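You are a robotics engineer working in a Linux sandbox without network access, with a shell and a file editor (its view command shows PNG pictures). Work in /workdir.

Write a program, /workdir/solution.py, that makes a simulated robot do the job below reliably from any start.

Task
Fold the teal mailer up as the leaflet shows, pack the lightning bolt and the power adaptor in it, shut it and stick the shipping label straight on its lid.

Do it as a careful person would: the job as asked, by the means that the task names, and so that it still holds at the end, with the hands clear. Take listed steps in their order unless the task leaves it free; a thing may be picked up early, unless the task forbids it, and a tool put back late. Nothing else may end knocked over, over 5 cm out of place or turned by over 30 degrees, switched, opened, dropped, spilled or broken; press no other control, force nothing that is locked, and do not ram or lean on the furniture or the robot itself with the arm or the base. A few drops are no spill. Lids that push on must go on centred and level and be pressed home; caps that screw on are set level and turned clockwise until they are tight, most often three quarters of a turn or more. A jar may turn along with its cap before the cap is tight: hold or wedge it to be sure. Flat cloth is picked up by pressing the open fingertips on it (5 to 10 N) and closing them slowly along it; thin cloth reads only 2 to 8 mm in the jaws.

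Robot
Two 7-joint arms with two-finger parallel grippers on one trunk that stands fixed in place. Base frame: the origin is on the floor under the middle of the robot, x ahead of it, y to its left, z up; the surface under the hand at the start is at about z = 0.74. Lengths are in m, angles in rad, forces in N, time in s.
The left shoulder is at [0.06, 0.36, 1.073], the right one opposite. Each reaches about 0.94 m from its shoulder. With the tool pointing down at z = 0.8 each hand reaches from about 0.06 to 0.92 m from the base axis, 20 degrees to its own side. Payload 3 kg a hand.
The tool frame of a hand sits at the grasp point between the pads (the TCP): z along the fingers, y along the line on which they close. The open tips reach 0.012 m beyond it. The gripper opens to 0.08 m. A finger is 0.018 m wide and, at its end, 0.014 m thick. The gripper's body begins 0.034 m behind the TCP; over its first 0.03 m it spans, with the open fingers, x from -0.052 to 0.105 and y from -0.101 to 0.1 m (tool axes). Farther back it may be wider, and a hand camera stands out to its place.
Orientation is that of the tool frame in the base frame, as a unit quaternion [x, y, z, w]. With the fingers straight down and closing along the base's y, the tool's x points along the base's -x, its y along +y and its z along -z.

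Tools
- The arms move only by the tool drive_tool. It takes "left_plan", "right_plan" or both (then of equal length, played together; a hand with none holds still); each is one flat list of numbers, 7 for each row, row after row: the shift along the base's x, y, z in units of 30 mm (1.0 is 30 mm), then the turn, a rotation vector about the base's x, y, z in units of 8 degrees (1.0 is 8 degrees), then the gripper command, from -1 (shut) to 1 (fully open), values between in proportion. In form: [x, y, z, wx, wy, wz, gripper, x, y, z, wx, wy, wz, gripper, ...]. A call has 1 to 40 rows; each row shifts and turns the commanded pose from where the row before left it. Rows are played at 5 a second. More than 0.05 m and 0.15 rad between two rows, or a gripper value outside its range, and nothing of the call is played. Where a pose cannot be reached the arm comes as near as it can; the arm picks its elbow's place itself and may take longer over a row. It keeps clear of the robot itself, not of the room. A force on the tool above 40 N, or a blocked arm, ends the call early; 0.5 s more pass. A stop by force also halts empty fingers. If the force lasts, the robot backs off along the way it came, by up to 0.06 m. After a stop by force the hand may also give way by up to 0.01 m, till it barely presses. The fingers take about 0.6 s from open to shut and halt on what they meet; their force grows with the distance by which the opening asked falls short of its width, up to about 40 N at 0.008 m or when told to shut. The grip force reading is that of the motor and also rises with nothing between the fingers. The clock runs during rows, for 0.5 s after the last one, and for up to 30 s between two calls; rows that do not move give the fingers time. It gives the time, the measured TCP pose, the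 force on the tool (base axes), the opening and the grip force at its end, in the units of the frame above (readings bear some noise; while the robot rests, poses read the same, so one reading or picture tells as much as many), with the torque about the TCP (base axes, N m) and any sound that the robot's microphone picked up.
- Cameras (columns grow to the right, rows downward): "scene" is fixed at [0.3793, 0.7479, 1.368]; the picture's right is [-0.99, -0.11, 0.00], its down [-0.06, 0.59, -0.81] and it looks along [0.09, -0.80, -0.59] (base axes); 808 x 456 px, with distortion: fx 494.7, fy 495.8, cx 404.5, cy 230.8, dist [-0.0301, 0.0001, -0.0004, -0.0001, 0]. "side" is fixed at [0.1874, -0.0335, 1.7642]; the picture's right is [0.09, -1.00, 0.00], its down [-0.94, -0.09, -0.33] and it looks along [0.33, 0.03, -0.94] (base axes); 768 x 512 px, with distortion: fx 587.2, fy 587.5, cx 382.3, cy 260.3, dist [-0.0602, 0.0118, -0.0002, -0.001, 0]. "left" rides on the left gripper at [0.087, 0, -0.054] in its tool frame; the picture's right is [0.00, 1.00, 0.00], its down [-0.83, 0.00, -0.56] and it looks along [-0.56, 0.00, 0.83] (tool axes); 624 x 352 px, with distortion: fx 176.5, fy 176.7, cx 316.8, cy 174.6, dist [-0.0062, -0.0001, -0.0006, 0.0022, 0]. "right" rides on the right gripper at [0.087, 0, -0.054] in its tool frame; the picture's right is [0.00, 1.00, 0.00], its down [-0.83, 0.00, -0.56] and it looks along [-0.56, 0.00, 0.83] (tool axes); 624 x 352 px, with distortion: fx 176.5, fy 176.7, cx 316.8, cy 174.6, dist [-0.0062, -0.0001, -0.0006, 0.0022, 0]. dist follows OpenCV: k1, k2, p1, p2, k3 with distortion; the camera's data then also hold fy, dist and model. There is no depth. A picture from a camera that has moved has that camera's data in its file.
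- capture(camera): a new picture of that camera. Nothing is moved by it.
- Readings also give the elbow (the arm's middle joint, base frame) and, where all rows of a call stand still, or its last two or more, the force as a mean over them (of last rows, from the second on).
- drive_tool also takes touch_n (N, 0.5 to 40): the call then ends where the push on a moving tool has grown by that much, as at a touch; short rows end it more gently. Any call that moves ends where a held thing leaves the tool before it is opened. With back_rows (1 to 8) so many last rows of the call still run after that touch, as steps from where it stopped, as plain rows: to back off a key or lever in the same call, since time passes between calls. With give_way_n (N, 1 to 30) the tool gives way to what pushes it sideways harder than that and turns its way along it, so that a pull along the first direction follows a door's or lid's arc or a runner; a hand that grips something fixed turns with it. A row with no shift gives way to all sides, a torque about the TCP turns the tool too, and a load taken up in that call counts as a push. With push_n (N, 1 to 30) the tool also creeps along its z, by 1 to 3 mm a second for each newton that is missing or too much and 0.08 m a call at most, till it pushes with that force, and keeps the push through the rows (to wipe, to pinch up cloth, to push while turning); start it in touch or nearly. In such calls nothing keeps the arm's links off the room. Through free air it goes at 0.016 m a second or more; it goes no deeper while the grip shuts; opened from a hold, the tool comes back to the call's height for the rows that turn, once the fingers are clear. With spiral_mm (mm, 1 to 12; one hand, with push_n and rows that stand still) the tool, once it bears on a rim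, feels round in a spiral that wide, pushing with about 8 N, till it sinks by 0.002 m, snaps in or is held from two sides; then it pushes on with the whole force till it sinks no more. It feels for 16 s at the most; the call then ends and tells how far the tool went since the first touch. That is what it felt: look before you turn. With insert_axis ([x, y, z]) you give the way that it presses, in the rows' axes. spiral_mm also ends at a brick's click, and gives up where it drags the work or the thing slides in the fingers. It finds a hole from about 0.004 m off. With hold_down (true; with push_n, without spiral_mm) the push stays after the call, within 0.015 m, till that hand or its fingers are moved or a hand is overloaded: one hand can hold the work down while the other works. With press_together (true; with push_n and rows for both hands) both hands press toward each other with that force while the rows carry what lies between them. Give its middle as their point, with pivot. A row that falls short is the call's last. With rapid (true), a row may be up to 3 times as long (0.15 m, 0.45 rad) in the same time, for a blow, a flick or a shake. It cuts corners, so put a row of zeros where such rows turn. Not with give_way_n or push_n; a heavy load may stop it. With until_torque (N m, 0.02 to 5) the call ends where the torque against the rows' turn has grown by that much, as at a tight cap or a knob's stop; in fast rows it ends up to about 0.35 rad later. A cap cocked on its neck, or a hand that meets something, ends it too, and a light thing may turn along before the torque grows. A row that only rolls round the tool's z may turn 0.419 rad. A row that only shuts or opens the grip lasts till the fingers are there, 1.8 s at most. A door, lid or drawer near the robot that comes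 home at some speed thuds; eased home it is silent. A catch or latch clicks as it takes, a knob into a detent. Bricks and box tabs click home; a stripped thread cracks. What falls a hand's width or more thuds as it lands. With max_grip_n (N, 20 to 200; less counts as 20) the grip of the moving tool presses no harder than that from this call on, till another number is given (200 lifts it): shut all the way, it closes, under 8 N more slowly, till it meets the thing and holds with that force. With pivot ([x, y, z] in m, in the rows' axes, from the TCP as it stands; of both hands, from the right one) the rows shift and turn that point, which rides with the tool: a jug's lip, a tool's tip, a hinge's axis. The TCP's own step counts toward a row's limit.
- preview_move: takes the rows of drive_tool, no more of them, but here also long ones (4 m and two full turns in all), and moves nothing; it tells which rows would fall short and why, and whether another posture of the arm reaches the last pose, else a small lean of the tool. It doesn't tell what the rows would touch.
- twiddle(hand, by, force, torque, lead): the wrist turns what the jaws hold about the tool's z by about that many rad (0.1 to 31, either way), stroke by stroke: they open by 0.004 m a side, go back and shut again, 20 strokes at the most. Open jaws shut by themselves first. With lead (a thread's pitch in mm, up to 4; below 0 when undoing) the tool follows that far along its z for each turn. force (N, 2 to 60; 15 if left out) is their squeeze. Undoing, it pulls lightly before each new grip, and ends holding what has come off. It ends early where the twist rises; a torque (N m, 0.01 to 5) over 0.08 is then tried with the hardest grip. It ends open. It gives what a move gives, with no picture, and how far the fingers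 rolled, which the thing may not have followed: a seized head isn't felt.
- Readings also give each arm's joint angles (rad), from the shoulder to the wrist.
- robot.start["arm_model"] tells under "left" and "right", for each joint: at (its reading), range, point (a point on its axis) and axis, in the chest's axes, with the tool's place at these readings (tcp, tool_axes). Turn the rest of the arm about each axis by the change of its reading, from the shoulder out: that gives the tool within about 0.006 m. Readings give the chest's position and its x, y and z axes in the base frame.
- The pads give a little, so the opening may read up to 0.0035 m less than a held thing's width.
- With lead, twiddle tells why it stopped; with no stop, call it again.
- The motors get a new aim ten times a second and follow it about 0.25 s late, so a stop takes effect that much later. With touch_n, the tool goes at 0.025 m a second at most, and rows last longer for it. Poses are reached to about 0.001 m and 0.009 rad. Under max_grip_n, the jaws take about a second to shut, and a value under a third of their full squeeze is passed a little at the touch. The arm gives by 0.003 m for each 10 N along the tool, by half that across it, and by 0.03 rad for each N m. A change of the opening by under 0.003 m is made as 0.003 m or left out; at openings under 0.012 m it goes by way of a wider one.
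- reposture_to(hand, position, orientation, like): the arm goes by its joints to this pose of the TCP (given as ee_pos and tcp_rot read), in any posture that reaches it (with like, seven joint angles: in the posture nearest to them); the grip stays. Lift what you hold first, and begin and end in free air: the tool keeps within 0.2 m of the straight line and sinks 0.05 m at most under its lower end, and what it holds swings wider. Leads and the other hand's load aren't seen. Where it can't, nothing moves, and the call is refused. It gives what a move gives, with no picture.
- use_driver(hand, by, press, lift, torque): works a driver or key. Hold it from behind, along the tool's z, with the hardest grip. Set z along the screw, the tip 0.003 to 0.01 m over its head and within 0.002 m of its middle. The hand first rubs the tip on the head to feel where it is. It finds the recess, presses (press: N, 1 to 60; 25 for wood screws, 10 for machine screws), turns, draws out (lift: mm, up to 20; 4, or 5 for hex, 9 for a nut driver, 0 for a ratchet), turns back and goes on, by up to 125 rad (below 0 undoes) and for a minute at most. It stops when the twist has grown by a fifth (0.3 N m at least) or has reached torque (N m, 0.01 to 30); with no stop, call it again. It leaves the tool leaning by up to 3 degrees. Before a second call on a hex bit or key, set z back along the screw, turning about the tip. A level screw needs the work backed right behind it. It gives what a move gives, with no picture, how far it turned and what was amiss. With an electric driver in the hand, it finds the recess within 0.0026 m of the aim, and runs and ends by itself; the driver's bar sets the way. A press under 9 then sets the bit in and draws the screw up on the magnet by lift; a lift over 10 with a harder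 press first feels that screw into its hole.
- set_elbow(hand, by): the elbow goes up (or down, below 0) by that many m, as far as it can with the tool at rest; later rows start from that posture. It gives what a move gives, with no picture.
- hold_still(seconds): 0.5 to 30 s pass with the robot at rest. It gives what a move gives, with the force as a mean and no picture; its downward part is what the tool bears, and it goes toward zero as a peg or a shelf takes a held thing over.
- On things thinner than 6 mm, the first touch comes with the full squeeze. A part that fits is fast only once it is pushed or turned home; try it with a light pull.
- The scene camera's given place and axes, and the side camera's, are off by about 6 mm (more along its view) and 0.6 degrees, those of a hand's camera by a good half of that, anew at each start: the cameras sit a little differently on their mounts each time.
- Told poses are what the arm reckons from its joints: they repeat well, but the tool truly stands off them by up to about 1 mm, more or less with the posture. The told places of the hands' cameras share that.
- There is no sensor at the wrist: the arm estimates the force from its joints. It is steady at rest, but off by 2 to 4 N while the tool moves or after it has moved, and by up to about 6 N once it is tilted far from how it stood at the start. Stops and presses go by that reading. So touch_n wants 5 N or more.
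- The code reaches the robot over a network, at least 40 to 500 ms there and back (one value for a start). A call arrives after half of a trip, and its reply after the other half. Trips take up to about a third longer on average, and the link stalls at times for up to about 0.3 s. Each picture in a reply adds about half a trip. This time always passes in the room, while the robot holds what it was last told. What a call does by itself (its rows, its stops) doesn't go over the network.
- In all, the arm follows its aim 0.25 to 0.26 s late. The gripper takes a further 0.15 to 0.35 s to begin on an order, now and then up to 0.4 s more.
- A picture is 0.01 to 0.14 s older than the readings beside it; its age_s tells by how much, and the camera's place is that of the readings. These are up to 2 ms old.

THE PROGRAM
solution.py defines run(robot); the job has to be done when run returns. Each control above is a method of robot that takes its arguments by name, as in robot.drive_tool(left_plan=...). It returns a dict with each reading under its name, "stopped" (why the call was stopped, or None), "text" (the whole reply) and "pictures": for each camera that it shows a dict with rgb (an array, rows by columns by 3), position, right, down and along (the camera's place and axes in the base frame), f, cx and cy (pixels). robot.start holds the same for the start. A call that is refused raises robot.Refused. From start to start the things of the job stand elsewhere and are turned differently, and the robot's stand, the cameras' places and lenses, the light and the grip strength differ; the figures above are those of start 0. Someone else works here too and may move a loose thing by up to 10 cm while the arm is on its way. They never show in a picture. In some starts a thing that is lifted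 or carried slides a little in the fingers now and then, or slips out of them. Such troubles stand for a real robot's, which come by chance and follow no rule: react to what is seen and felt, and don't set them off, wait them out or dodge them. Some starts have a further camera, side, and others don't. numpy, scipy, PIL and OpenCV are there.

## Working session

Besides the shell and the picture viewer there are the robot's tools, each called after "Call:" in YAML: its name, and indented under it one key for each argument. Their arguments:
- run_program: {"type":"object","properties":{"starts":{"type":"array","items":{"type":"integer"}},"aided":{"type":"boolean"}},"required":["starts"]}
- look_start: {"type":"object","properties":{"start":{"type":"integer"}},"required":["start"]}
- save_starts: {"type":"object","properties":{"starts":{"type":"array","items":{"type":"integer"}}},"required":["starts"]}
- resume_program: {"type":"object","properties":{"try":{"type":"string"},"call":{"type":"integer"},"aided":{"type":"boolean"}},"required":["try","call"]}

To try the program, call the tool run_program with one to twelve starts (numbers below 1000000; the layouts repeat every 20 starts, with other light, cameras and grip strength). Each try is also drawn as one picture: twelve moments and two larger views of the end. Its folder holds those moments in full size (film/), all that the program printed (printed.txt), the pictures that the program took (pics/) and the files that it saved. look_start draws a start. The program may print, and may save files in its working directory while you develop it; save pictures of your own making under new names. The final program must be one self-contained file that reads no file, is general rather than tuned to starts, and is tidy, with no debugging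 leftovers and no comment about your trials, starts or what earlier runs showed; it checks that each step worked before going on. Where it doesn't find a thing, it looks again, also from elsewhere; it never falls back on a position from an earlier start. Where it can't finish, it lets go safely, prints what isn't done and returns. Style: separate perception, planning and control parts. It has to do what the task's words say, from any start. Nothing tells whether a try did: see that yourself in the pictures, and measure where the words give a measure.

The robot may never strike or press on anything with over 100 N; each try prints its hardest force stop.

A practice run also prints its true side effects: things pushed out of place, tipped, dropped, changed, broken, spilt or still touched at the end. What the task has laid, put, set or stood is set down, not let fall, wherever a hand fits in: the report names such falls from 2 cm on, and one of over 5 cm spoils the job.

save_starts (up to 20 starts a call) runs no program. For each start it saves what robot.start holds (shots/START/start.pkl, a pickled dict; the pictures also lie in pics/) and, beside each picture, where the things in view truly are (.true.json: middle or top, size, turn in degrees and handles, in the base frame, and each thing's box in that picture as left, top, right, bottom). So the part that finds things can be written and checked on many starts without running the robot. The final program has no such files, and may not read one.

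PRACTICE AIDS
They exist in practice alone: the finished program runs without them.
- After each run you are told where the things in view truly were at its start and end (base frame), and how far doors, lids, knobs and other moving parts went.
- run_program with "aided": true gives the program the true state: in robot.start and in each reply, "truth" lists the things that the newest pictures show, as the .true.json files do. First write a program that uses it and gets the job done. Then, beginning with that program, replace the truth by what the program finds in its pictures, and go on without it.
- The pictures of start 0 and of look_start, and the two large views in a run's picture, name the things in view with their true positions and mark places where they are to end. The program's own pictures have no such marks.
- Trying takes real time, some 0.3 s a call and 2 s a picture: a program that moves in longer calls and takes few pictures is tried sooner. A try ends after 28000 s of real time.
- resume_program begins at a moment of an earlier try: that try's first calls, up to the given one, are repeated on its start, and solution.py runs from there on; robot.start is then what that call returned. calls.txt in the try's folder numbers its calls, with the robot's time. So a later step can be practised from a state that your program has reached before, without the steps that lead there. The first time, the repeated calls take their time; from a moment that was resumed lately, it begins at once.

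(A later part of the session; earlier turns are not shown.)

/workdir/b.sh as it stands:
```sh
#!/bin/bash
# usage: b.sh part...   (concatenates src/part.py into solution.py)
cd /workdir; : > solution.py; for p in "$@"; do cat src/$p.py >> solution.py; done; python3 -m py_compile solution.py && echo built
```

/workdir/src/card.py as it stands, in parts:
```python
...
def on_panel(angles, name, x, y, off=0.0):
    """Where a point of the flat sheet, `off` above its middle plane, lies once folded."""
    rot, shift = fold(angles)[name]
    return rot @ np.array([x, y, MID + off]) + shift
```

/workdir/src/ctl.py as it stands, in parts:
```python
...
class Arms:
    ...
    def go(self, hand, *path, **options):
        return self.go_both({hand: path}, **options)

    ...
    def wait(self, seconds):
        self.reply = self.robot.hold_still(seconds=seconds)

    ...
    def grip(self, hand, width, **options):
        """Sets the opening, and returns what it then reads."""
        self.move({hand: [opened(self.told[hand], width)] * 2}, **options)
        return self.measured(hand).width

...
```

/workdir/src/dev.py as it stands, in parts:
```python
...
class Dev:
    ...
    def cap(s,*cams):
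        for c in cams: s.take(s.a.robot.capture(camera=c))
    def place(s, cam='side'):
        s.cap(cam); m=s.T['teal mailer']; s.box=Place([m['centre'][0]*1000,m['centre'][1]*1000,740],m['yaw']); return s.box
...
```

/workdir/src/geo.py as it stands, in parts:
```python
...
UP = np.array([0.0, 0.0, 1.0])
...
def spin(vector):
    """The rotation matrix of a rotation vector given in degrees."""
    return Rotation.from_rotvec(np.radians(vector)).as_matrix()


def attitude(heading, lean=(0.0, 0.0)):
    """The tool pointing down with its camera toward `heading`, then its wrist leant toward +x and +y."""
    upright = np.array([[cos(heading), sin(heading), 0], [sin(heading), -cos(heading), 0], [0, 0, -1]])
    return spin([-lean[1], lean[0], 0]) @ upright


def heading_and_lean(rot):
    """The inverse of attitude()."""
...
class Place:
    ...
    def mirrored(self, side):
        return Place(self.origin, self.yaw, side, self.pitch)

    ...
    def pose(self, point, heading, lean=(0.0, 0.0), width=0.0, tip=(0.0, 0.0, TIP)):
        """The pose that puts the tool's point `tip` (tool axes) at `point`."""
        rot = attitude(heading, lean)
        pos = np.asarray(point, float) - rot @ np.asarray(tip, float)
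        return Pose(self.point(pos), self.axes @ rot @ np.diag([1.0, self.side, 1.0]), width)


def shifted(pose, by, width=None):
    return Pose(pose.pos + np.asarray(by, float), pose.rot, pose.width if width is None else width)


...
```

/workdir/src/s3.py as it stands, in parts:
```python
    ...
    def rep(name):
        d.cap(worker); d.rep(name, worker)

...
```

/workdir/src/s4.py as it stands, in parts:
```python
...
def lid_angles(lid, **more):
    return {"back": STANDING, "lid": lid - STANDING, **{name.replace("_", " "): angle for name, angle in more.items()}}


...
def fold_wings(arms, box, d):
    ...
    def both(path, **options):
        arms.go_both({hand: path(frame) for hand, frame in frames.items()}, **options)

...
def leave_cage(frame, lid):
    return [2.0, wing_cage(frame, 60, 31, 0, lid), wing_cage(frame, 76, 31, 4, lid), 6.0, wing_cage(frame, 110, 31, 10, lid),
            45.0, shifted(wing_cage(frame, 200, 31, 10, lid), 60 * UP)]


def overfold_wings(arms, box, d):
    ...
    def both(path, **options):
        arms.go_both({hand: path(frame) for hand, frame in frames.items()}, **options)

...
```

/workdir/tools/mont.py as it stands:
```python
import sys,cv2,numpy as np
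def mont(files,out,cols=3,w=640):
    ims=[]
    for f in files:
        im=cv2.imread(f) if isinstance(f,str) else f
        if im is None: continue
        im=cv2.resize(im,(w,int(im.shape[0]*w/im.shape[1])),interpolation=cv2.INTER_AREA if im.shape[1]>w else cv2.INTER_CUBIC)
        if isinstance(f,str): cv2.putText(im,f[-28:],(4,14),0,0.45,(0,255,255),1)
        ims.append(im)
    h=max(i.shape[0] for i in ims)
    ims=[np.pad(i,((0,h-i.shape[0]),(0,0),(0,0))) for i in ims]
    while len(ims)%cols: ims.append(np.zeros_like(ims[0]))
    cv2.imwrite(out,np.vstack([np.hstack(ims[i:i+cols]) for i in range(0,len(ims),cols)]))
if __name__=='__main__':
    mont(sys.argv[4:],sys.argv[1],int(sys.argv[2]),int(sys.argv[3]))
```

```bash
cd /workdir; cat src/s0.py src/s2.py src/s3.py
```

```text
PRESS = 9.0   # a hand told this far into the table presses with about 20 N


def raise_front(arms, box, side, d):
    lifter, holder = HAND[side], HAND[-side]
    frame = box.mirrored(side)
    lean = toward(100, 24)
    nail = np.array([-HALF_FINGER, 0, TIP])

    def hold(z, pull=0.0):
        return frame.pose((0, 46 - pull, z), 100, lean, 40, corner(100, lean, -UP))

    def lift(y, z):
        return frame.pose((28, y, z), -90, tip=nail)

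    def tip():
        return frame.local(arms.measured(lifter).pos) + attitude(-90) @ nail

    def felt(hand):
        return (arms.force(hand) @ frame.axes)[1]

    def bite(edge):
        """Squeezes the sheet between the lifter and the holder's pull, then drags its edge up."""
        y, z, pull = edge + 2.5, floor - 0.2, 4.0
        paths = {lifter: [15.0, lift(edge - 5, 12), lift(edge - 5, 4), 1.0, lift(edge - 5, z), 0.8, lift(y, z)],
                 holder: [3.0, hold(floor + CARD + 1), 1.0, hold(floor + CARD - PRESS, pull)]}
        for _ in range(6):
            if arms.move(paths, step=0.8):
                d.rep('STOP', lifter, holder)
                return False, tip()[1]
            d.rep('in', lifter, holder)
            if -felt(lifter) > 10.5:
                break
            y += np.clip((12.5 + felt(lifter)) / 2, 0.8, 3.0)
            pull += np.clip((7 - felt(holder)) / 3, 0, 2)
            paths = {lifter: [lift(y, z)], holder: [hold(floor + CARD - PRESS, pull)]}
        edge = tip()[1] + 1.0
        stopped = arms.move({lifter: [lift(y + WALL * (1 - cos(t)), z + WALL * sin(t)) for t in range(4, 49, 4)]})
        d.rep('top', lifter, holder)
        return not stopped and -felt(lifter) > 4.5, edge

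    edge = -HALF_DEPTH - WALL
    arms.go_both({holder: [hold(120), hold(8)], lifter: [lift(-95, 120), lift(-95, 7)]})
    arms.touch(lifter, -9 * UP)
    floor = tip()[2] - CARD
    arms.go(lifter, lift(-95, 12), lift(edge - 5, 12))
    for _ in range(6):
        lifted, edge = bite(edge)
        arms.go(lifter, lift(edge - 5, tip()[2] + 2), step=15)
        if lifted:
            break

    def behind(angle):
        back = np.clip((angle - 20) / 2, 0, 25)
        slope = max(angle, 90 - back)
        y = edge + WALL * (1 - cos(angle)) + 10 * cos(slope) - MID * sin(angle)
        return frame.pose((28, y, MID + WALL * sin(angle) - 10 * sin(slope)), -90, (0, -back), tip=nail)

    arms.go(lifter, lift(edge - 5, 8), *[behind(angle) for angle in range(15, 136, 6)], step=15)
    d.rep('over', lifter, holder)
    arms.go(lifter, *[behind(angle) for angle in range(125, 54, -10)])
    arms.go_both({lifter: [shifted(arms.told[lifter], frame.axes @ (0, -20, 90))], holder: [hold(10), hold(140)]})
    d.rep('free', lifter, holder)


def wall_pinch(frame, x, angle, width, radius=48.0, lift=0.0):
    """The jaws astride the front wall, which stands at `angle`."""
    point = (x, -HALF_DEPTH - radius * cos(angle), MID + radius * sin(angle) + lift)
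    return frame.pose(point, 0, (0, angle - 90), width, tip=(0, 0, 0))


def park(hand):
    return Pose(np.array([380.0, -SIDE[hand] * 330.0, 1000.0]), attitude(-SIDE[hand] * 90), 0.0)

CARRY = 190.0    # how high the sheet's floor hangs while it is carried
SLOPE = -16.0    # and how it slopes
HANGING = 34.0   # the front crease's angle under the sheet's weight


def wing_pinch(frame, angle, width, out=0.0):
    """The jaws on a lid wing from the side, with the sheet hanging level and its back crease at `angle`."""
    point = on_panel({"back": angle}, "lid", 116 + out, 193)
    return frame.pose(point, 270 + angle, (90, 0), width, tip=(0, 0, 0))


def start_back(arms, box, d):
    frame = box.mirrored(-1)
    arms.go("left", shifted(wing_pinch(frame, 0, 80, 70), 60 * UP), wing_pinch(frame, 0, 80, 45))
    arms.go("left", wing_pinch(frame, 0, 80), step=15)
    print(arms.grip("left", 0)); d.rep('wing', 'left', 'right')
    arms.go("left", *[wing_pinch(frame, angle, 0) for angle in range(5, 126, 5)])
    d.rep('125', 'left', 'right')
    arms.go("left", *[wing_pinch(frame, angle, 0) for angle in range(120, 54, -5)])
    arms.grip("left", 50)
    arms.go("left", wing_pinch(frame, 55, 50, 60))
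    d.cap('side'); d.rep('let go', 'left', 'right')


def flap_hold(frame, z):
    return frame.pose((203, 0, z), 0, width=80)


def wall_push(frame, x, way, angle, lean, radius=48.0):
    """The shut fingertips on the outside of the back (way 1) or front (way -1) wall, which stands at `angle`."""
    off = MID + HALF_FINGER * abs(sin(angle + lean))
    y = HALF_DEPTH + radius * cos(angle) + off * sin(angle)
    return frame.pose((x, way * y, MID + radius * sin(angle) - off * cos(angle)), way * 90, (0, way * lean))


def overfold_walls(arms, box, d):
    left = box.mirrored(-1)
    arms.go_both({"left": [shifted(arms.told["left"], left.axes @ (60, 0, 30)), flap_hold(left, 150)],
                  "right": [20.0, wall_pinch(box, 60, 55, 0, lift=30), 8.0, wall_pinch(box, 60, 68, 0, lift=1)]})
    arms.go("left", flap_hold(left, 8), 2.0, flap_hold(left, CARD + 1))
    arms.hold_down("left")
    d.rep('held', 'left', 'right')
    arms.grip("right", 30)

    def rear(y, z, lean, x=30):
        return box.pose((x, y, z), 90, (0, lean))

    arms.go("right", wall_pinch(box, 60, 68, 30, radius=130), box.pose((160, -60, 200), 30)); d.rep('out','right')
    arms.go("right", rear(265, 200, 0, 190), rear(262, 150, 0, 40), rear(250, 90, 5), rear(205, 55, 20), rear(160, 50, 30))
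    d.cap('scene'); d.rep('behind', 'left', 'right')
    arms.go("right", rear(80, 50, 30), *[wall_push(box, 30, 1, t, np.interp(t, (90, 130), (30, 15))) for t in range(90, 166, 5)], step=12)
    d.cap('scene'); d.rep('over', 'left', 'right')
    arms.go("right", *[wall_push(box, 30, 1, t, np.interp(t, (90, 130), (30, 15))) for t in range(160, 89, -10)],
            rear(130, 55, 25), rear(160, 120, 0), rear(160, 270, 0))
    d.rep('free', 'right')
    arms.go("right", box.pose((60, -110, 270), -90), box.pose((28, -110, 120), -90), box.pose((28, -110, 46), -90))
    arms.go("right", *[wall_push(box, 28, -1, t, 0) for t in range(90, 166, 5)], step=15)
    d.rep('over', 'left', 'right')
    arms.go("right", *[wall_push(box, 28, -1, t, 0) for t in range(160, 79, -10)], box.pose((28, -110, 120), -90))
    d.cap('scene'); d.rep('free', 'left', 'right')

HELD = 85.0   # the front wall's angle in the holding hand


def wall_hold(frame, width, radius=52.0, roll=0.0, edge=141.0):
    """The jaws astride the front wall near its -x end, with the box tipped by `roll` about the line x = -edge."""
    edge = np.array([-edge, 0, 0])
    point = np.array([-64, -HALF_DEPTH - radius * cos(HELD), MID + radius * sin(HELD)])
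    tipped = spin([0, -roll, 0])
    rot = tipped @ spin([90 - HELD, 0, 0]) @ attitude(180, (-26, 0))
    return frame.pose(edge + tipped @ (point - edge), *heading_and_lean(rot), width, tip=(0, 0, 0))


def ear_push(frame, way, angle, heading, lean, wall=HELD, reach=40.0, z=38.0, width=80.0):
    """A fingertip on the outside of the back (way 1) or front (way -1) ear, which stands at `angle`."""
    outward = np.array([sin(angle), way * cos(angle), 0])
    along = np.array([cos(angle), -way * sin(angle), 0])
    hinge = np.array([EAR_X, way * (HALF_DEPTH + z * cos(wall)), z])
    facing = np.clip(-4 * outward @ attitude(heading, lean), -1, 1)
    tip = np.array([facing[0] * HALF_FINGER, way * (width + FINGER) / 2 + facing[1] * FINGER / 2, TIP])
    return frame.pose(hinge + reach * along + MID * outward, heading, lean, width, tip)


def back_ear_push(frame, angle, fixed):
    """The hand rolls and leans to get past the lid's wing. The ear pulls its wall in and then out, unless that is `fixed`."""
    keys = np.array([(0, -18, 37, -14, 84, 43), (15, -25, 36, -20, 90, 43), (30, -55, 26, -28, 93, 43),
                     (50, -75, 20, -30, 94, 43), (70, -90, 12, -29, 92, 43), (90, -100, 8, -26, 84, 42),
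                     (115, -102, 2, -19, 74, 33), (150, -102, 0, -10, 64, 35)])
    heading, lean_x, lean_y, wall, reach = (np.interp(angle, keys[:, 0], column) for column in keys.T[1:])
    if not fixed:
        return ear_push(frame, 1, angle, heading, (lean_x, lean_y), wall, reach, z=36.0)
    lean_y = min(lean_y, -25) if angle > 50 else lean_y
    return ear_push(frame, 1, angle, heading, (lean_x, lean_y), 88, min(reach, 40), np.interp(angle, (50, 90), (36, 41)))


def back_ear_pinch(frame, wall, width, lift=0.0):
    point = on_panel({"back": wall, "right back ear": 90}, "right back ear", EAR_X + 40, HALF_DEPTH + 44)
    return frame.pose(point + lift * UP, -90, (0, 70 - wall), width, tip=(0, 0, 0))


def fold_ears(arms, frame, fixed, d):
    hand = HAND[frame.side]
    out = frame.axes @ (1, 0, 0)

    def front(angle):
        return ear_push(frame, -1, angle, 0, (0, 0), 88 if fixed else HELD)

    def back(angle):
        return back_ear_push(frame, angle, fixed)

    arms.go(hand, shifted(front(-18), 90 * UP), front(-18), 15.0, *map(front, range(-10, 147, 12)))
    arms.wait(3); d.rep('dwell', hand)
    start = shifted(back(0), frame.axes @ (3, 14, 0))
    arms.go(hand, *map(front, range(130, 69, -20)), frame.pose((175, -60, 110), 0, width=80),
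            shifted(start, 50 * out + 50 * UP), shifted(start, 25 * out), start, 15.0, *map(back, range(0, 151, 10)))
    arms.wait(3); d.cap(hand); d.rep('dwell', hand)
    arms.go(hand, *map(back, range(135, 74, -15)), shifted(back(75), 40 * UP + 10 * out))
    if fixed:
        arms.go(hand, frame.pose((220, -20, 130), -90))
    else:
        arms.go(hand, back_ear_pinch(frame, 68, 40, 45), back_ear_pinch(frame, 68, 40))
        print(arms.grip(hand, 0))
        arms.go(hand, *[back_ear_pinch(frame, wall, 0) for wall in range(72, 97, 3)])
        arms.grip(hand, 30)
        arms.go(hand, back_ear_pinch(frame, 86, 30), back_ear_pinch(frame, 86, 30, 50),
                shifted(back_ear_pinch(frame, 80, 0, 70), 120 * out))
    d.cap('side'); d.rep('free', hand)


def roll_side(arms, frame, edge, d):
    worker, holder = HAND[frame.side], HAND[-frame.side]

    def ramp(x, z, heading, lean):
        return frame.pose((x, -8, z), heading, (lean, 0), 0, corner(heading, (lean, 0), (-1, 0, 0)))

    def astride(x, z, lean, width):
        """By the end of the outer finger's pad."""
        return frame.pose((x, np.interp(lean, (8, 26), (4, -8)), z), -90, (lean, 0), width, (0, -width / 2, TIP))

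    def rep(name):
        d.cap(worker); d.rep(name, worker)

    tipping = [wall_hold(frame, 0, roll=angle, edge=edge) for angle in np.linspace(0, 17 if edge > 100 else 20, 7)]
    arms.go_both({holder: tipping, worker: [ramp(270, 140, 0, 35)]})
    arms.go(worker, ramp(240, 60, 0, 35), ramp(190, 48, 0, 35), step=20); rep('under')
    arms.go(holder, *tipping[::-1])
    arms.go(worker, ramp(175, 70, 0, 33), ramp(160, 91, -30, 30), ramp(139, 103, -70, 25), ramp(119, 106, -90, 25),
            ramp(97, 99, -90, 30), step=10); rep('A2')
    keys = ((161, 62, 30, 60), (161, 62, 30, 60), (142, 48, 35, 60), (133, 38, 35, 60), (112, 48, 26, 48), (94, 50, 16, 46),
            (94, 32, 12, 40), (94, 27, 8, 26), (95, 27, 4, 17))
    ready = astride(97, 24.5, 0, 15)
    arms.go(worker, *[astride(*key) for key in keys], ready, ready, step=5, loose=True); rep('rolled')
    arms.clicks = 0
    for width in (8.4, 8.0, 8.8, 7.6, 8.4, 9.2):
        arms.press(worker, 22, 18, width); d.rep(width, worker)
        arms.press(worker, 22, 8, 15); d.rep('open', worker)
        if arms.clicks:
            break
        arms.let_up(worker, 11)
        arms.go(worker, ready, step=2, loose=True)
    arms.press(worker, 27, 8, 22); d.rep('home', worker)
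    arms.let_up(worker, 20)
    arms.go(worker, astride(105, 110, 0, 30)); rep('done')


def take_front_wall(arms, frame, d):
    holder = HAND[-frame.side]
    there = wall_hold(frame, 36)
    above = shifted(there, -90 * there.rot[:, 2])
    arms.fly(holder, shifted(above, 60 * UP), arms.ELBOW_OUT)
    arms.go(holder, above, 20.0, there)
    print(arms.grip(holder, 0)); d.rep('holding', holder)


def leave_front_wall(arms, frame):
    holder = HAND[-frame.side]
    arms.grip(holder, 30)
    there = arms.told[holder]
    arms.go(holder, shifted(there, -60 * there.rot[:, 2]), shifted(there, frame.axes @ (-130, 0, 150)))
```

```bash
cd /workdir; cat src/s4.py src/x4.py src/x2.py src/x3.py; cat tools/chk.py
```

```text
Item = namedtuple("Item", "name heading width height grip_z spot turn")
BOLT = Item("lightning bolt", -153.0, 38.0, 17.0, 6.0, (-20.0, 2.0), 45.0)
ADAPTOR = Item("power adaptor", 180.0, 38.0, 22.0, 10.0, (40.0, -5.0), 90.0)


def item_grasp(item, place, z, width):
    return place.pose((0, 0, z), item.heading, toward(item.heading, 6), width)


def pack(arms, box, item, place, d):
    hand = "left"
    if abs(wrap(place.yaw + item.heading - 140)) > 90:
        place = Place(place.origin, place.yaw + 180)
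    arms.go(hand, item_grasp(item, place, 120, 70), item_grasp(item, place, 40, 70), 15.0, item_grasp(item, place, item.grip_z, 70))
    print(arms.grip(hand, 0))
    goal = Place(box.point((*item.spot, 0)), box.yaw + item.turn)
    forward = box.axes @ (0, -25, 0)
    arms.go(hand, 20.0, item_grasp(item, place, 40, 0), 45.0, item_grasp(item, place, 130, 0))
    arms.wait(1); d.rep('weigh', hand)
    arms.go(hand, shifted(item_grasp(item, goal, 130, 0), box.axes @ (-150, -70, 0)), shifted(item_grasp(item, goal, 130, 0), 2 * forward),
            20.0, shifted(item_grasp(item, goal, 90, 0), forward), item_grasp(item, goal, 80, 0), 10.0, item_grasp(item, goal, 24.5, 0))
    d.rep('low', hand)
    arms.grip(hand, item.width + 7)
    arms.go(hand, item_grasp(item, goal, 80, item.width + 7), shifted(item_grasp(item, goal, 130, 70), 2 * forward),
            shifted(item_grasp(item, goal, 130, 70), box.axes @ (-150, -70, 0)))
    d.cap('side'); d.rep('packed', hand); d.where(item.name); print(d.T[item.name]['yaw'] - box.yaw)


STANDING = 89.0   # the back wall, once the sides hold it
CAUGHT = 125.0    # the lid's angle to the floor at which the side walls have caught its wings


def lid_angles(lid, **more):
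    return {"back": STANDING, "lid": lid - STANDING, **{name.replace("_", " "): angle for name, angle in more.items()}}


def wing_grasp(frame, wing, heading, width, lid=90.0, back_off=0.0, reach=33.0):
    """The tip of the outer finger's pad on the outside of a lid wing."""
    point = on_panel(lid_angles(lid, right_wing=wing), "right wing", WING_X + reach, 187, -MID - back_off)
    return frame.pose(point, heading, toward(heading, 45), width, (-HALF_FINGER, -max(width, CARD) / 2, TIP))


def fold_wings(arms, box, d):
    frames = {hand: box.mirrored(side) for side, hand in HAND.items()}

    def both(path, **options):
        arms.go_both({hand: path(frame) for hand, frame in frames.items()}, **options)

    def around(frame):
        return wing_grasp(frame, 0, 0, 60, back_off=28.5)

    both(lambda f: [shifted(around(f), f.axes @ (110, 0, 60))])
    both(lambda f: [20.0, around(f)])
    both(lambda f: [opened(around(f), 0)] * 2); d.rep('pinched', 'left', 'right')
    both(lambda f: [wing_grasp(f, angle, -angle, 0) for angle in range(5, 61, 5)])
    arms.wait(3); d.cap('scene'); d.rep('turned', 'left', 'right')
    keys = (60, -58, 10), (64, -52, 20), (70, -44, 32), (78, -36, 42), (86, -28, 46), (96, -20, 46)
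    both(lambda f: [wing_grasp(f, *key) for key in keys], turn=4, loose=True)
    arms.wait(3); d.rep('in', 'left', 'right')
    both(lambda f: [10.0, wing_grasp(f, 80, -10, 50), wing_grasp(f, 45, 0, 70), 45.0, shifted(wing_grasp(f, 45, 0, 70), f.axes @ (130, 0, 60))], loose=True)


def wing_cage(frame, x, front, gap=0.0, lid=93.0):
    """From the side: one finger `gap` behind the lid, the other with its tip at `x`, and `front` before the lid."""
    width = front + MID + gap
    rot = spin([lid - 93, 0, 0]) @ attitude(180, (80, 0))
    point = on_panel(lid_angles(lid), "lid", x, 194, front)
    return frame.pose(point, *heading_and_lean(rot), width, (0, -width / 2, TIP))


def leave_cage(frame, lid):
    return [2.0, wing_cage(frame, 60, 31, 0, lid), wing_cage(frame, 76, 31, 4, lid), 6.0, wing_cage(frame, 110, 31, 10, lid),
            45.0, shifted(wing_cage(frame, 200, 31, 10, lid), 60 * UP)]


def overfold_wings(arms, box, d):
    frames = {hand: box.mirrored(side) for side, hand in HAND.items()}

    def both(path, **options):
        arms.go_both({hand: path(frame) for hand, frame in frames.items()}, **options)

    both(lambda f: [shifted(wing_cage(f, 200, 28, 10), 40 * UP), wing_cage(f, 130, 28, 10), 6.0, wing_cage(f, 76, 28, 10)])
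    both(lambda f: [wing_cage(f, *key) for key in ((64, 26), (58, 16), (57, 11), (57, 11))], step=2, loose=True)
    arms.wait(3); d.cap('side'); d.rep('flat', 'left', 'right')
    arms.go("right", *leave_cage(box, 93), loose=True)
    d.cap('side'); d.rep('free', 'left', 'right')


def corner_grasp(frame, lid, tuck, on_lid, on_tuck=40.0, off=0.0, x=0.0):
    """From above, the jaws across the crease between lid and tuck flap, with the ends of their pads on these."""
    angles = lid_angles(lid, tuck=tuck)
    back = on_panel(angles, "lid", x, 229.1 - on_lid, -MID - off)
    front = on_panel(angles, "tuck", x, 229.1 + on_tuck, -MID - off)
    chord = front - back
    return frame.pose((back + front) / 2, 0, (0, np.degrees(np.arctan2(chord[2], -chord[1]))), np.linalg.norm(chord))


def shut_lid(arms, box, d):
    left = box.mirrored(-1)
    ajar = 135

    def across(tuck, off=0.0):
        return corner_grasp(box, ajar, tuck, np.interp(tuck, (0, 45, 75, 95, 113), (36, 42, 54, 66, 72)), 40, off)

    def on_lid(lid, reach, lean):
        return box.pose(on_panel(lid_angles(lid), "lid", 0, 119.4 + reach, -MID), 0, (0, lean), 80, (0, -40, TIP))

    arms.go("left", *[wing_cage(left, 57, 11, 0, lid) for lid in range(96, ajar + 1, 3)], loose=True)
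    d.cap('side'); d.rep('ajar', 'left', 'right')
    arms.go("right", shifted(across(0), box.axes @ (180, 30, 60)), shifted(across(0), box.axes @ (0, 30, 50)), 15.0, across(0, 3))
    for tucks in (range(0, 31, 5), range(35, 61, 5), range(65, 91, 5), range(93, 115, 3)):
        arms.go("right", *map(across, tucks), loose=True); d.cap('scene'); d.rep(tucks[-1], 'left', 'right')
    arms.go("left", *leave_cage(left, ajar), loose=True); d.cap('scene'); d.rep('left off', 'left', 'right')
    for lids in ((137, 139, 141, 143, 145, 147), (149, 151, 153), (155, 157)):
        arms.go("right", *[corner_grasp(box, lid, 114, 72, 38) for lid in lids], loose=True); d.cap('scene'); d.rep(lids[-1], 'right')
    for keys in ((157, 38, -8), (159, 48, -2)), ((165, 65, 5), (172, 75, 10)), ((179, 80, 10),):
        arms.go("right", *[on_lid(*key) for key in keys], step=3, loose=True); d.cap('scene'); d.rep(keys[-1], 'right')
    arms.press("right", 10, 12); d.rep('pressed', "right")
    arms.let_up("right", 30)
    arms.go("right", shifted(arms.told["right"], 100 * UP), park("right")); d.cap('side'); d.rep('away', 'right')
    arms.wait(20); d.cap('side'); d.rep('later')

def main(a,d):
    d.J=True
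    overfold_wings(a,d.place(),d)
    shut_lid(a,d.place(),d)

def main(a,d):
    B=d.place(); d.J=True
    raise_front(a,B,1,d)
    a.go('left',park('left')); B=d.place(); d.rep('seen')
    h='right'; w=d.ang('front wall')
    a.go(h,shifted(a.told[h],150*UP))
    a.USUAL_JOINTS=[0.0,0.7,0.9,2.6,-1.85,0.9,0.65]
    a.fly(h,wall_pinch(B,60,w,40,130,lift=100)); d.rep('flown',h)
    a.go(h,wall_pinch(B,60,w,40,130),wall_pinch(B,60,w,40)); d.cap(h)
    print(a.grip(h,0)); d.rep('pinched',h)
    a.go(h,wall_pinch(B,60,w,0,lift=15),wall_pinch(B,60,w-15,0,lift=50),step=8,turn=4); d.rep('lifted',h)
    G=Place([410,0,740],-90); H=Place([420,0,740+CARRY],-90,pitch=SLOPE); d.box=H
    a.go('right',wall_pinch(H,60,HANGING,0),step=20,turn=4); d.cap('scene'); d.rep('carried','right')
    start_back(a,H,d); d.box=G
    overfold_walls(a,G,d)

def main(a,d):
    G=Place([410,0,740],-90); H=Place([420,0,740+CARRY],-90,pitch=SLOPE); d.box=H
    a.go('right',wall_pinch(H,60,HANGING,0),step=20,turn=4); d.cap('scene'); d.rep('carried','right')
    start_back(a,H,d); d.box=G
    overfold_walls(a,G,d)
import sys,numpy as np,cv2
from scipy.spatial import cKDTree
exec(open('/workdir/src/geo.py').read()); exec(open('/workdir/src/card.py').read())
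def boxpts(lo,hi,s=5):
    g=[np.linspace(a,b,max(2,int(np.ceil((b-a)/s))+1)) for a,b in zip(lo,hi)]
    P=np.stack(np.meshgrid(*g,indexing='ij'),-1).reshape(-1,3)
    return P[((P==lo)|(P==hi)).any(1)]
def handparts(w):
    f=np.vstack([boxpts((-8.7,w/2,-5),(8.7,w/2+14,12.2),3),boxpts((-10.5,w/2+1,-34),(10.5,w/2+24,-8),4)]); 
    t=np.radians(np.arange(0,360,10)); cyl=np.array([[45*np.cos(a),45*np.sin(a),z] for a in t for z in np.arange(-105,-290,-8)])
    return {'finger':np.vstack([f,f*[1,-1,1]]),'body':np.vstack([boxpts((-20,-101,-50),(20,101,-34)),boxpts((-32,-101,-100),(32,101,-55))]),
      'block':boxpts((-52,-18,-80),(-30,18,-44)),'cam':np.vstack([boxpts((75,-18,-84),(110,18,-47)),boxpts((30,-8,-84),(75,8,-68))]),
      'link':np.vstack([cyl,boxpts((-25,-90,-155),(25,90,-115),8)])}
def cloud(p): return {k:v@p.rot.T+p.pos for k,v in handparts(p.width).items()}
def panel_dist(P,name,placed):
    rot,sh=placed[name]; Q=(P-sh)@rot; poly=np.array(PANELS[name].outline,float)
    a=poly; b=np.roll(poly,-1,0); e=b-a; q=Q[:,None,:2]-a
    t=np.clip((q*e).sum(-1)/(e*e).sum(-1),0,1); d=np.linalg.norm(q-t[...,None]*e,axis=-1).min(1)
    y=Q[:,1:2]; x=Q[:,0:1]
    with np.errstate(all='ignore'): ins=(((a[:,1]>y)!=(b[:,1]>y))&(x<a[:,0]+(y-a[:,1])*e[:,0]/e[:,1])).sum(1)%2==1
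    d[ins]=0
    return np.hypot(d,Q[:,2]-MID)-MID
def check(label,poses,angles,lim=12,shift=(0,0,0)):
    placed={k:(r,s+np.array(shift)) for k,(r,s) in fold(angles).items()}; C=[cloud(p) for p in poses]; out=[]
    for i,c in enumerate(C):
        for k,P in c.items():
            if P[:,2].min()<lim and k!='finger': out.append(f'{i}{k}/table {P[:,2].min():.0f}')
            for n in PANELS:
                d=panel_dist(P,n,placed).min()
                if d<(lim if k!='finger' else 4): out.append(f'{i}{k}/{n} {d:.0f}')
    if len(C)==2:
        best=min((cKDTree(P).query(Q)[0].min(),k,l) for k,P in C[0].items() for l,Q in C[1].items())
        out.append(f'HH {best[1]}-{best[2]} {best[0]:.0f}')
    print(label,'; '.join(out))
def draw(views,path='/workdir/view/m.png',cols=3,az=-60,el=25,sc=1.0):
    ims=[]
    for poses,angles in views:
        row=[]
        for A,E in ((az,el),):
            r=np.array([-sin(A),cos(A),0]); f=-np.array([cos(A)*cos(E),sin(A)*cos(E),sin(E)]); u=np.cross(r,f)
            im=np.full((420,520,3),255,np.uint8); pr=lambda P:np.stack([260+sc*P@r,330-sc*P@u],-1).astype(np.int32)
            for n,(rot,sh) in fold(angles).items():
                P=np.array([[x,y,MID] for x,y in PANELS[n].outline])@rot.T+sh; cv2.polylines(im,[pr(P)],True,(130,130,0),2)
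            for p,col in zip(poses,((0,0,220),(220,0,0))):
                for P in cloud(p).values():
                    for q in pr(P): 
                        if 0<=q[0]<520 and 0<=q[1]<420: im[q[1],q[0]]=col
            ims.append(im)
    while len(ims)%cols: ims.append(ims[0]*0)
    cv2.imwrite(path,np.vstack([np.hstack(ims[i:i+cols]) for i in range(0,len(ims),cols)]))
O=Place([0,0,0],0); M=O.mirrored(-1)
_HP={}
def clear(p,angles,names=None,skip=(),others=(),detail=False):
    """smallest clearance of the hand (fingers only against panels not in skip)"""
    w=round(p.width)
    if w not in _HP:
        hp=handparts(w); _HP[w]={k:v[::3] if k!='finger' else v[::5] for k,v in hp.items()}
    placed=fold(angles); best=(99,'')
    for k,v in _HP[w].items():
        P=v@p.rot.T+p.pos
        if k!='finger': best=min(best,(P[:,2].min()-3,k+'/table'))
        for n in names or PANELS:
            if k=='finger' and n in skip: continue
            best=min(best,(panel_dist(P,n,placed).min(),k+'/'+n))
        for T in others: best=min(best,(T.query(P)[0].min()-25,k+'/hand'))
    return best if detail else best[0]
def tree(p): return cKDTree(np.vstack(list(cloud(p).values())))
```

```bash
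cd /workdir; python3 - <<'E'
s=open('src/s4.py').read()
s=s.replace('''def wing_grasp(''','''def tuck_pinch(frame, tuck, width, out=0.0, lid=92.0, low=1.5):
    """The jaws on the tuck flap from the side."""
    point = on_panel(lid_angles(lid, tuck=tuck), "tuck", 68 + out, 229.1 + 38) - low * UP
    rot = spin([lid - 90 + tuck, 0, 0]) @ attitude(180, (np.interp(tuck, (40, 90), (82, 88)), 0))
    return frame.pose(point, *heading_and_lean(rot), width, tip=(0, 0, 0))


def crease_tuck(arms, box, d):
    frame = box.mirrored(-1)
    arms.go("left", shifted(tuck_pinch(frame, 0, 60, 130), 40 * UP), tuck_pinch(frame, 0, 60, 40), 15.0, tuck_pinch(frame, 0, 60))
    print(arms.grip("left", 0)); d.rep('pinched', 'left')
    for tucks in (range(5, 46, 5), range(50, 91, 5), range(95, 126, 5)):
        arms.go("left", *[tuck_pinch(frame, tuck, 0) for tuck in tucks]); d.cap('scene'); d.rep(tucks[-1], 'left')
    arms.wait(3)
    arms.go("left", *[tuck_pinch(frame, tuck, 0) for tuck in range(120, 69, -5)]); d.rep('back', 'left')
    arms.grip("left", 30)
    arms.go("left", 10.0, tuck_pinch(frame, 70, 30, 40), 45.0, shifted(tuck_pinch(frame, 20, 30, 150), 40 * UP))
    d.cap('scene'); d.rep('free', 'left')


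def wing_grasp(''',1)
s=s.replace('''    arms.go("right", *leave_cage(box, 93), loose=True)
''','''    both(lambda f: leave_cage(f, 93), loose=True)
''')
open('src/s4.py','w').write(s)
open('src/x4.py','w').write('''
def main(a,d):
    d.J=True
    B=d.place(); d.rep('start','left','right')
    crease_tuck(a,B,d)
    fold_wings(a,d.place(),d)
    d.cap('scene'); d.rep('wings','left','right')
    overfold_wings(a,d.place(),d)
''')
E
./b.sh geo card ctl dev s0 s2 s3 s4 x4; tail -5 runs/050_start16/calls.txt; sed -n 190,200p runs/050_start16/calls.txt | cut -c1-200
```

```text
built
205 552.3 s capture
206 556.4 s drive_tool
207 556.9 s capture
208 558.9 s drive_tool
209 559.4 s capture
190 519.2 s drive_tool
191 521.1 s drive_tool
192 523.1 s hold_still
193 529.0 s drive_tool
194 530.6 s drive_tool
195 533.2 s drive_tool
196 533.7 s capture
197 534.5 s capture
198 538.3 s drive_tool
199 540.9 s drive_tool
200 541.5 s capture
```

Call:
resume_program:
  try: "050_start16"
  call: 196
  aided: true

```text
start 16: the program ran to its end; ended at 623 s after 32 calls; force stops 0; side effects: none; picture: runs/057_start16/film.png
truly, at the start (base frame, m): teal mailer middle [0.423, 0.002, 0.741], turned -82.0 degrees; lightning bolt middle [0.537, 0.267, 0.748], turned -145.0 degrees; teal mailer inside top [0.427, 0.002, 0.743], turned -82.0 degrees; power adaptor middle [0.549, 0.404, 0.751], turned 160.0 degrees; shipping label middle [0.602, -0.355, 0.815], turned -65.0 degrees; label feeder middle [0.637, -0.339, 0.777], turned -65.0 degrees; teal mailer left lid wing middle [0.582, 0.13, 0.741], turned to 0.0 degrees (shut 90.0, open 0.0); teal mailer right back ear middle [0.525, -0.1, 0.741], turned to 0.0 degrees (shut 90.0, open 0.0); teal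 mailer right inner wall middle [0.45, -0.191, 0.741], turned to 0.0 degrees (shut 90.0, open 0.0); teal mailer right wall top middle [0.445, -0.157, 0.741], turned to 0.0 degrees (shut 90.0, open 0.0); teal mailer left back ear middle [0.493, 0.127, 0.741], turned to 0.0 degrees (shut 90.0, open 0.0); teal mailer right lid wing middle [0.611, -0.079, 0.741], turned to 0.0 degrees (shut 90.0, open 0.0); teal mailer right outer wall middle [0.44, -0.122, 0.741], turned to -0.0 degrees (shut 90.0, open 0.0); teal mailer left inner wall middle [0.397, 0.194, 0.741], turned to 0.0 degrees (shut 90.0, open 0.0); pink neon reel middle [0.875, 0.38, 0.758], turned 12.0 degrees; teal mailer left wall top middle [0.401, 0.16, 0.741], turned to 0.0 degrees (shut 90.0, open 0.0)
truly, at the end (base frame, m): teal mailer middle [0.469, 0.027, 0.741], turned -99.0 degrees; lightning bolt middle [0.468, 0.051, 0.751], turned -56.0 degrees; teal mailer inside top [0.473, 0.026, 0.743], turned -99.0 degrees; power adaptor middle [0.452, -0.007, 0.754], turned 170.0 degrees; shipping label middle [0.602, -0.355, 0.815], turned -65.0 degrees; teal mailer left lid wing middle [0.511, 0.099, 0.858], turned to 99.6 degrees (shut 90.0, open 0.0); teal mailer right lid wing middle [0.486, -0.071, 0.858], turned to 59.5 degrees (shut 90.0, open 0.0); teal mailer left wall top middle [0.483, 0.116, 0.805], turned to 86.6 degrees (shut 90.0, open 0.0); teal mailer tuck flap middle [0.493, 0.023, 0.928], turned to 56.1 degrees (shut 90.0, open 0.0); teal mailer right wall top middle [0.454, -0.062, 0.805], turned to 89.3 degrees (shut 90.0, open 0.0); teal mailer left outer wall middle [0.484, 0.119, 0.773], turned to 89.6 degrees (shut 90.0, open 0.0); teal mailer left inner wall middle [0.483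, 0.112, 0.774], turned to 92.7 degrees (shut 90.0, open 0.0); teal mailer lid middle [0.521, 0.018, 0.859], turned to 4.5 degrees (shut 90.0, open 0.0); teal mailer left front ear middle [0.452, 0.121, 0.772], turned to 89.5 degrees (shut 90.0, open 0.0); teal mailer right outer wall middle [0.454, -0.066, 0.773], turned to 89.6 degrees (shut 90.0, open 0.0); teal mailer right inner wall middle [0.455, -0.058, 0.774], turned to 90.0 degrees (shut 90.0, open 0.0)
truly, parts that move: teal mailer left lid wing turns from 90 (shut) to 0 (open) degrees: 0 at the start, -0.4 to 168.7 on the way, 99.6 at the end; teal mailer right back ear turns from 90 (shut) to 0 (open) degrees: 0 at the start, 0 to 0 on the way, 0 at the end; teal mailer right inner wall turns from 90 (shut) to 0 (open) degrees: 0 at the start, 0 to 90 on the way, 90 at the end; teal mailer right wall top turns from 90 (shut) to 0 (open) degrees: 0 at the start, 0 to 89.5 on the way, 89.3 at the end; teal mailer left back ear turns from 90 (shut) to 0 (open) degrees: 0 at the start, 0 to 0 on the way, 0 at the end; teal mailer right lid wing turns from 90 (shut) to 0 (open) degrees: 0 at the start, -0.4 to 102.6 on the way, 59.5 at the end; teal mailer right outer wall turns from 90 (shut) to 0 (open) degrees: -0 at the start, -0 to 89.6 on the way, 89.6 at the end; teal mailer left inner wall turns from 90 (shut) to 0 (open) degrees: 0 at the start, 0 to 92.7 on the way, 92.7 at the end
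90 lwt=87 l=2 rwt=90
545 45: l[-69.   26.  200.1] w2.6 F[-0.3  2.5  5.4] J[ 0.6  0.2 -0.3  2.6  1.9  1.4 -0.5] box[ 0. 35.  4.] -91/3 bw=91 fw=89 lfe=90 liw=92 low=90 lwt=87 l=15 rwt=90 tf=27
549 90: l[-68.2  16.4 173. ] w2.6 F[-1.7  2.7  6.3] J[ 0.6  0.3 -0.3  2.6  1.9  1.6 -1.3] box[ 2. 36.  5.] -96/4 bw=91 fw=89 lfe=90 liw=92 low=90 lwt=87 l=17 rwt=90 tf=70
552 125: l[-68.7  23.7 151.2] w2.6 F[1.3 2.4 6.8] J[ 0.6  0.4 -0.3  2.5  1.9  1.7 -2. ] box[-2. 36.  5.] -95/2 bw=91 fw=89 lfe=90 liw=92 low=90 lwt=87 l=19 rwt=90 tf=104
560 back: l[-68.8  17.5 185.9] w2.6 F[-0.1  2.3  6. ] J[ 0.6  0.3 -0.3  2.6  1.9  1.5 -1. ] box[ 1. 27.  4.] -93/2 bw=91 fw=89 lfe=90 liw=92 low=90 lwt=87 l=13 rwt=90 tf=56
565 free: l[-218.4   39.3  249.5] w29.6 F[1.6 2.3 5.5] J[ 0.4  0.  -0.5  2.6  1.4  1.5  0.1] box[ 0. 26.  1.] -93/0 bw=91 fw=89 lfe=90 liw=92 low=90 lwt=87 l=8 rwt=90 tf=56
577 pinched: l[-130.2   58.4  136.3] w2.6 F[0.6 0.7 2. ] J[ 0.6  0.2 -0.3  2.4  1.4  0.8 -2.4] r[129.9  57.  134.5] w2.6 F[1.9 1.1 0.4] J[ 0.6  0.2 -0.3  2.5  1.5  0.8 -2.4] box[-0.  1.  2.] -94/0 lfe=90 liw=92 low=90 lwt=87 riw=90 row=90 rwt=89 tf=56
585 turned: l[-106.8   17.4  136.4] w2.6 F[1.6 3.4 2. ] J[ 1.6  0.3 -1.   2.5  2.9  0.3 -2.6] r[105.8  15.3 134.8] w2.6 F[-1.   0.2  2. ] J[ 1.9  0.4 -1.2  2.5  2.9  0.3 -2.4] box[-1.  1.  1.] -94/0 lfe=90 liw=92 llw=61 low=90 lwt=87 riw=90 rlw=58 row=90 rwt=89 tf=56
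594 in: l[-86.7  -1.3 136.5] w46.0 F[1.2 1.8 1.8] J[ 1.4  0.2 -0.8  2.6  1.9  0.6 -2.4] r[ 85.9  -2.5 135. ] w45.5 F[ 2.6 -0.5  1.7] J[ 1.8  0.2 -1.2  2.6  2.1  0.6 -2.4] box[-21.   4.   1.] -104/0 lfe=90 liw=92 llw=117 low=90 lwt=87 l=6 riw=90 rlw=43 row=90 rwt=89 tf=56
597 wings: l[-251.8    1.4  196. ] w70.2 F[0.7 1.7 1.8] J[ 1.1 -0.2 -1.1  2.6  0.9  0.8 -2.3] r[251.3  -0.4 195. ] w70.5 F[-0.4 -0.6 -1.1] J[ 1.1 -0.4 -1.1  2.8  0.8  0.6 -2.1] box[-16.   6.   1.] -107/0 lfe=90 liw=92 llw=67 low=90 lwt=87 l=6 riw=90 rlw=32 row=90 rwt=89 tf=56
615 flat: l[-72.1  50.6 143.8] w12.5 F[-6.5  1.   6.1] J[ 0.9  0.7 -0.7  2.1  1.7  1.8  0.5] r[ 71.7  48.2 139.5] w11.7 F[6.9 1.  4. ] J[ 1.2  0.5 -0.8  2.6  2.3  1.5  0.4] box[-16.  10.   2.] -98/0 bw=90 liw=93 llw=169 low=90 lwt=87 l=4 riw=90 rlw=103 row=90 rwt=89 tf=56
622 free: l[-212.8   44.3  201.7] w42.1 F[-0.2  2.6  5.4] J[ 0.7  0.7 -0.9  2.   1.5  2.   0.5] r[212.8  42.7 197.7] w40.8 F[-0.3  1.3  2.4] J[ 1.2 -0.1 -1.3  2.8  1.7  1.3  0.3] box[-21.  15.   1.] -99/0 lfe=90 liw=93 llw=100 low=90 lwt=87 l=4 riw=90 rlw=60 row=90 rwt=89 tf=56
```

```bash
cd /workdir; cat runs/057_start16/printed.txt | cut -c1-260 | head; ls runs/057_start16/pics; python3 tools/mont.py view/m.png 2 800 $(ls runs/057_start16/pics/*scene.png | head -4)
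```

```text
534 start: l[-113.6  -76.7  142.7] w70.5 F[ 2.2  1.1 -0.4] J[ 0.3 -0.2  0.5  2.9 -0.   0.4  0.8] r[325.3 -34.9 260. ] w0.0 F[-0.7  0.6  1.7] J[ 0.1 -0.6 -0.   2.9 -0.   0.9 -1.5] box[0. 0. 1.] -90/0 bw=89 fw=89 lfe=90 liw=92 low=90 lwt=87 l=3 riw=90 rwt=90
2.6
542 pinched: l[-68.4  52.8 211.7] w2.6 F[-0.7  3.3  4.4] J[ 0.5  0.2 -0.3  2.5  1.8  1.4  0.4] box[0. 0. 1.] -90/0 bw=89 fw=89 lfe=90 liw=92 low=90 lwt=87 l=2 rwt=90
545 45: l[-69.   26.  200.1] w2.6 F[-0.3  2.5  5.4] J[ 0.6  0.2 -0.3  2.6  1.9  1.4 -0.5] box[ 0. 35.  4.] -91/3 bw=91 fw=89 lfe=90 liw=92 low=90 lwt=87 l=15 rwt=90 tf=27
549 90: l[-68.2  16.4 173. ] w2.6 F[-1.7  2.7  6.3] J[ 0.6  0.3 -0.3  2.6  1.9  1.6 -1.3] box[ 2. 36.  5.] -96/4 bw=91 fw=89 lfe=90 liw=92 low=90 lwt=87 l=17 rwt=90 tf=70
552 125: l[-68.7  23.7 151.2] w2.6 F[1.3 2.4 6.8] J[ 0.6  0.4 -0.3  2.5  1.9  1.7 -2. ] box[-2. 36.  5.] -95/2 bw=91 fw=89 lfe=90 liw=92 low=90 lwt=87 l=19 rwt=90 tf=104
560 back: l[-68.8  17.5 185.9] w2.6 F[-0.1  2.3  6. ] J[ 0.6  0.3 -0.3  2.6  1.9  1.5 -1. ] box[ 1. 27.  4.] -93/2 bw=91 fw=89 lfe=90 liw=92 low=90 lwt=87 l=13 rwt=90 tf=56
565 free: l[-218.4   39.3  249.5] w29.6 F[1.6 2.3 5.5] J[ 0.4  0.  -0.5  2.6  1.4  1.5  0.1] box[ 0. 26.  1.] -93/0 bw=91 fw=89 lfe=90 liw=92 low=90 lwt=87 l=8 rwt=90 tf=56
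577 pinched: l[-130.2   58.4  136.3] w2.6 F[0.6 0.7 2. ] J[ 0.6  0.2 -0.3  2.4  1.4  0.8 -2.4] r[129.9  57.  134.5] w2.6 F[1.9 1.1 0.4] J[ 0.6  0.2 -0.3  2.5  1.5  0.8 -2.4] box[-0.  1.  2.] -94/0 lfe=90 liw=92 low=90 lwt=87 riw=90 row=90 rwt=89 tf=56
585 turned: l[-106.8   17.4  136.4] w2.6 F[1.6 3.4 2. ] J[ 1.6  0.3 -1.   2.5  2.9  0.3 -2.6] r[105.8  15.3 134.8] w2.6 F[-1.   0.2  2. ] J[ 1.9  0.4 -1.2  2.5  2.9  0.3 -2.4] box[-1.  1.  1.] -94/0 lfe=90 liw=92 llw=61 low=90 lwt=87 riw=90 rlw=58 row=90 rwt=8
249_side.json
249_side.png
250_side.json
250_side.png
254_scene.json
254_scene.png
256_scene.json
256_scene.png
258_scene.json
258_scene.png
263_scene.json
263_scene.png
264_side.json
264_side.png
270_scene.json
270_scene.png
274_scene.json
274_scene.png
275_side.json
275_side.png
279_side.json
279_side.png
281_side.json
281_side.png
```

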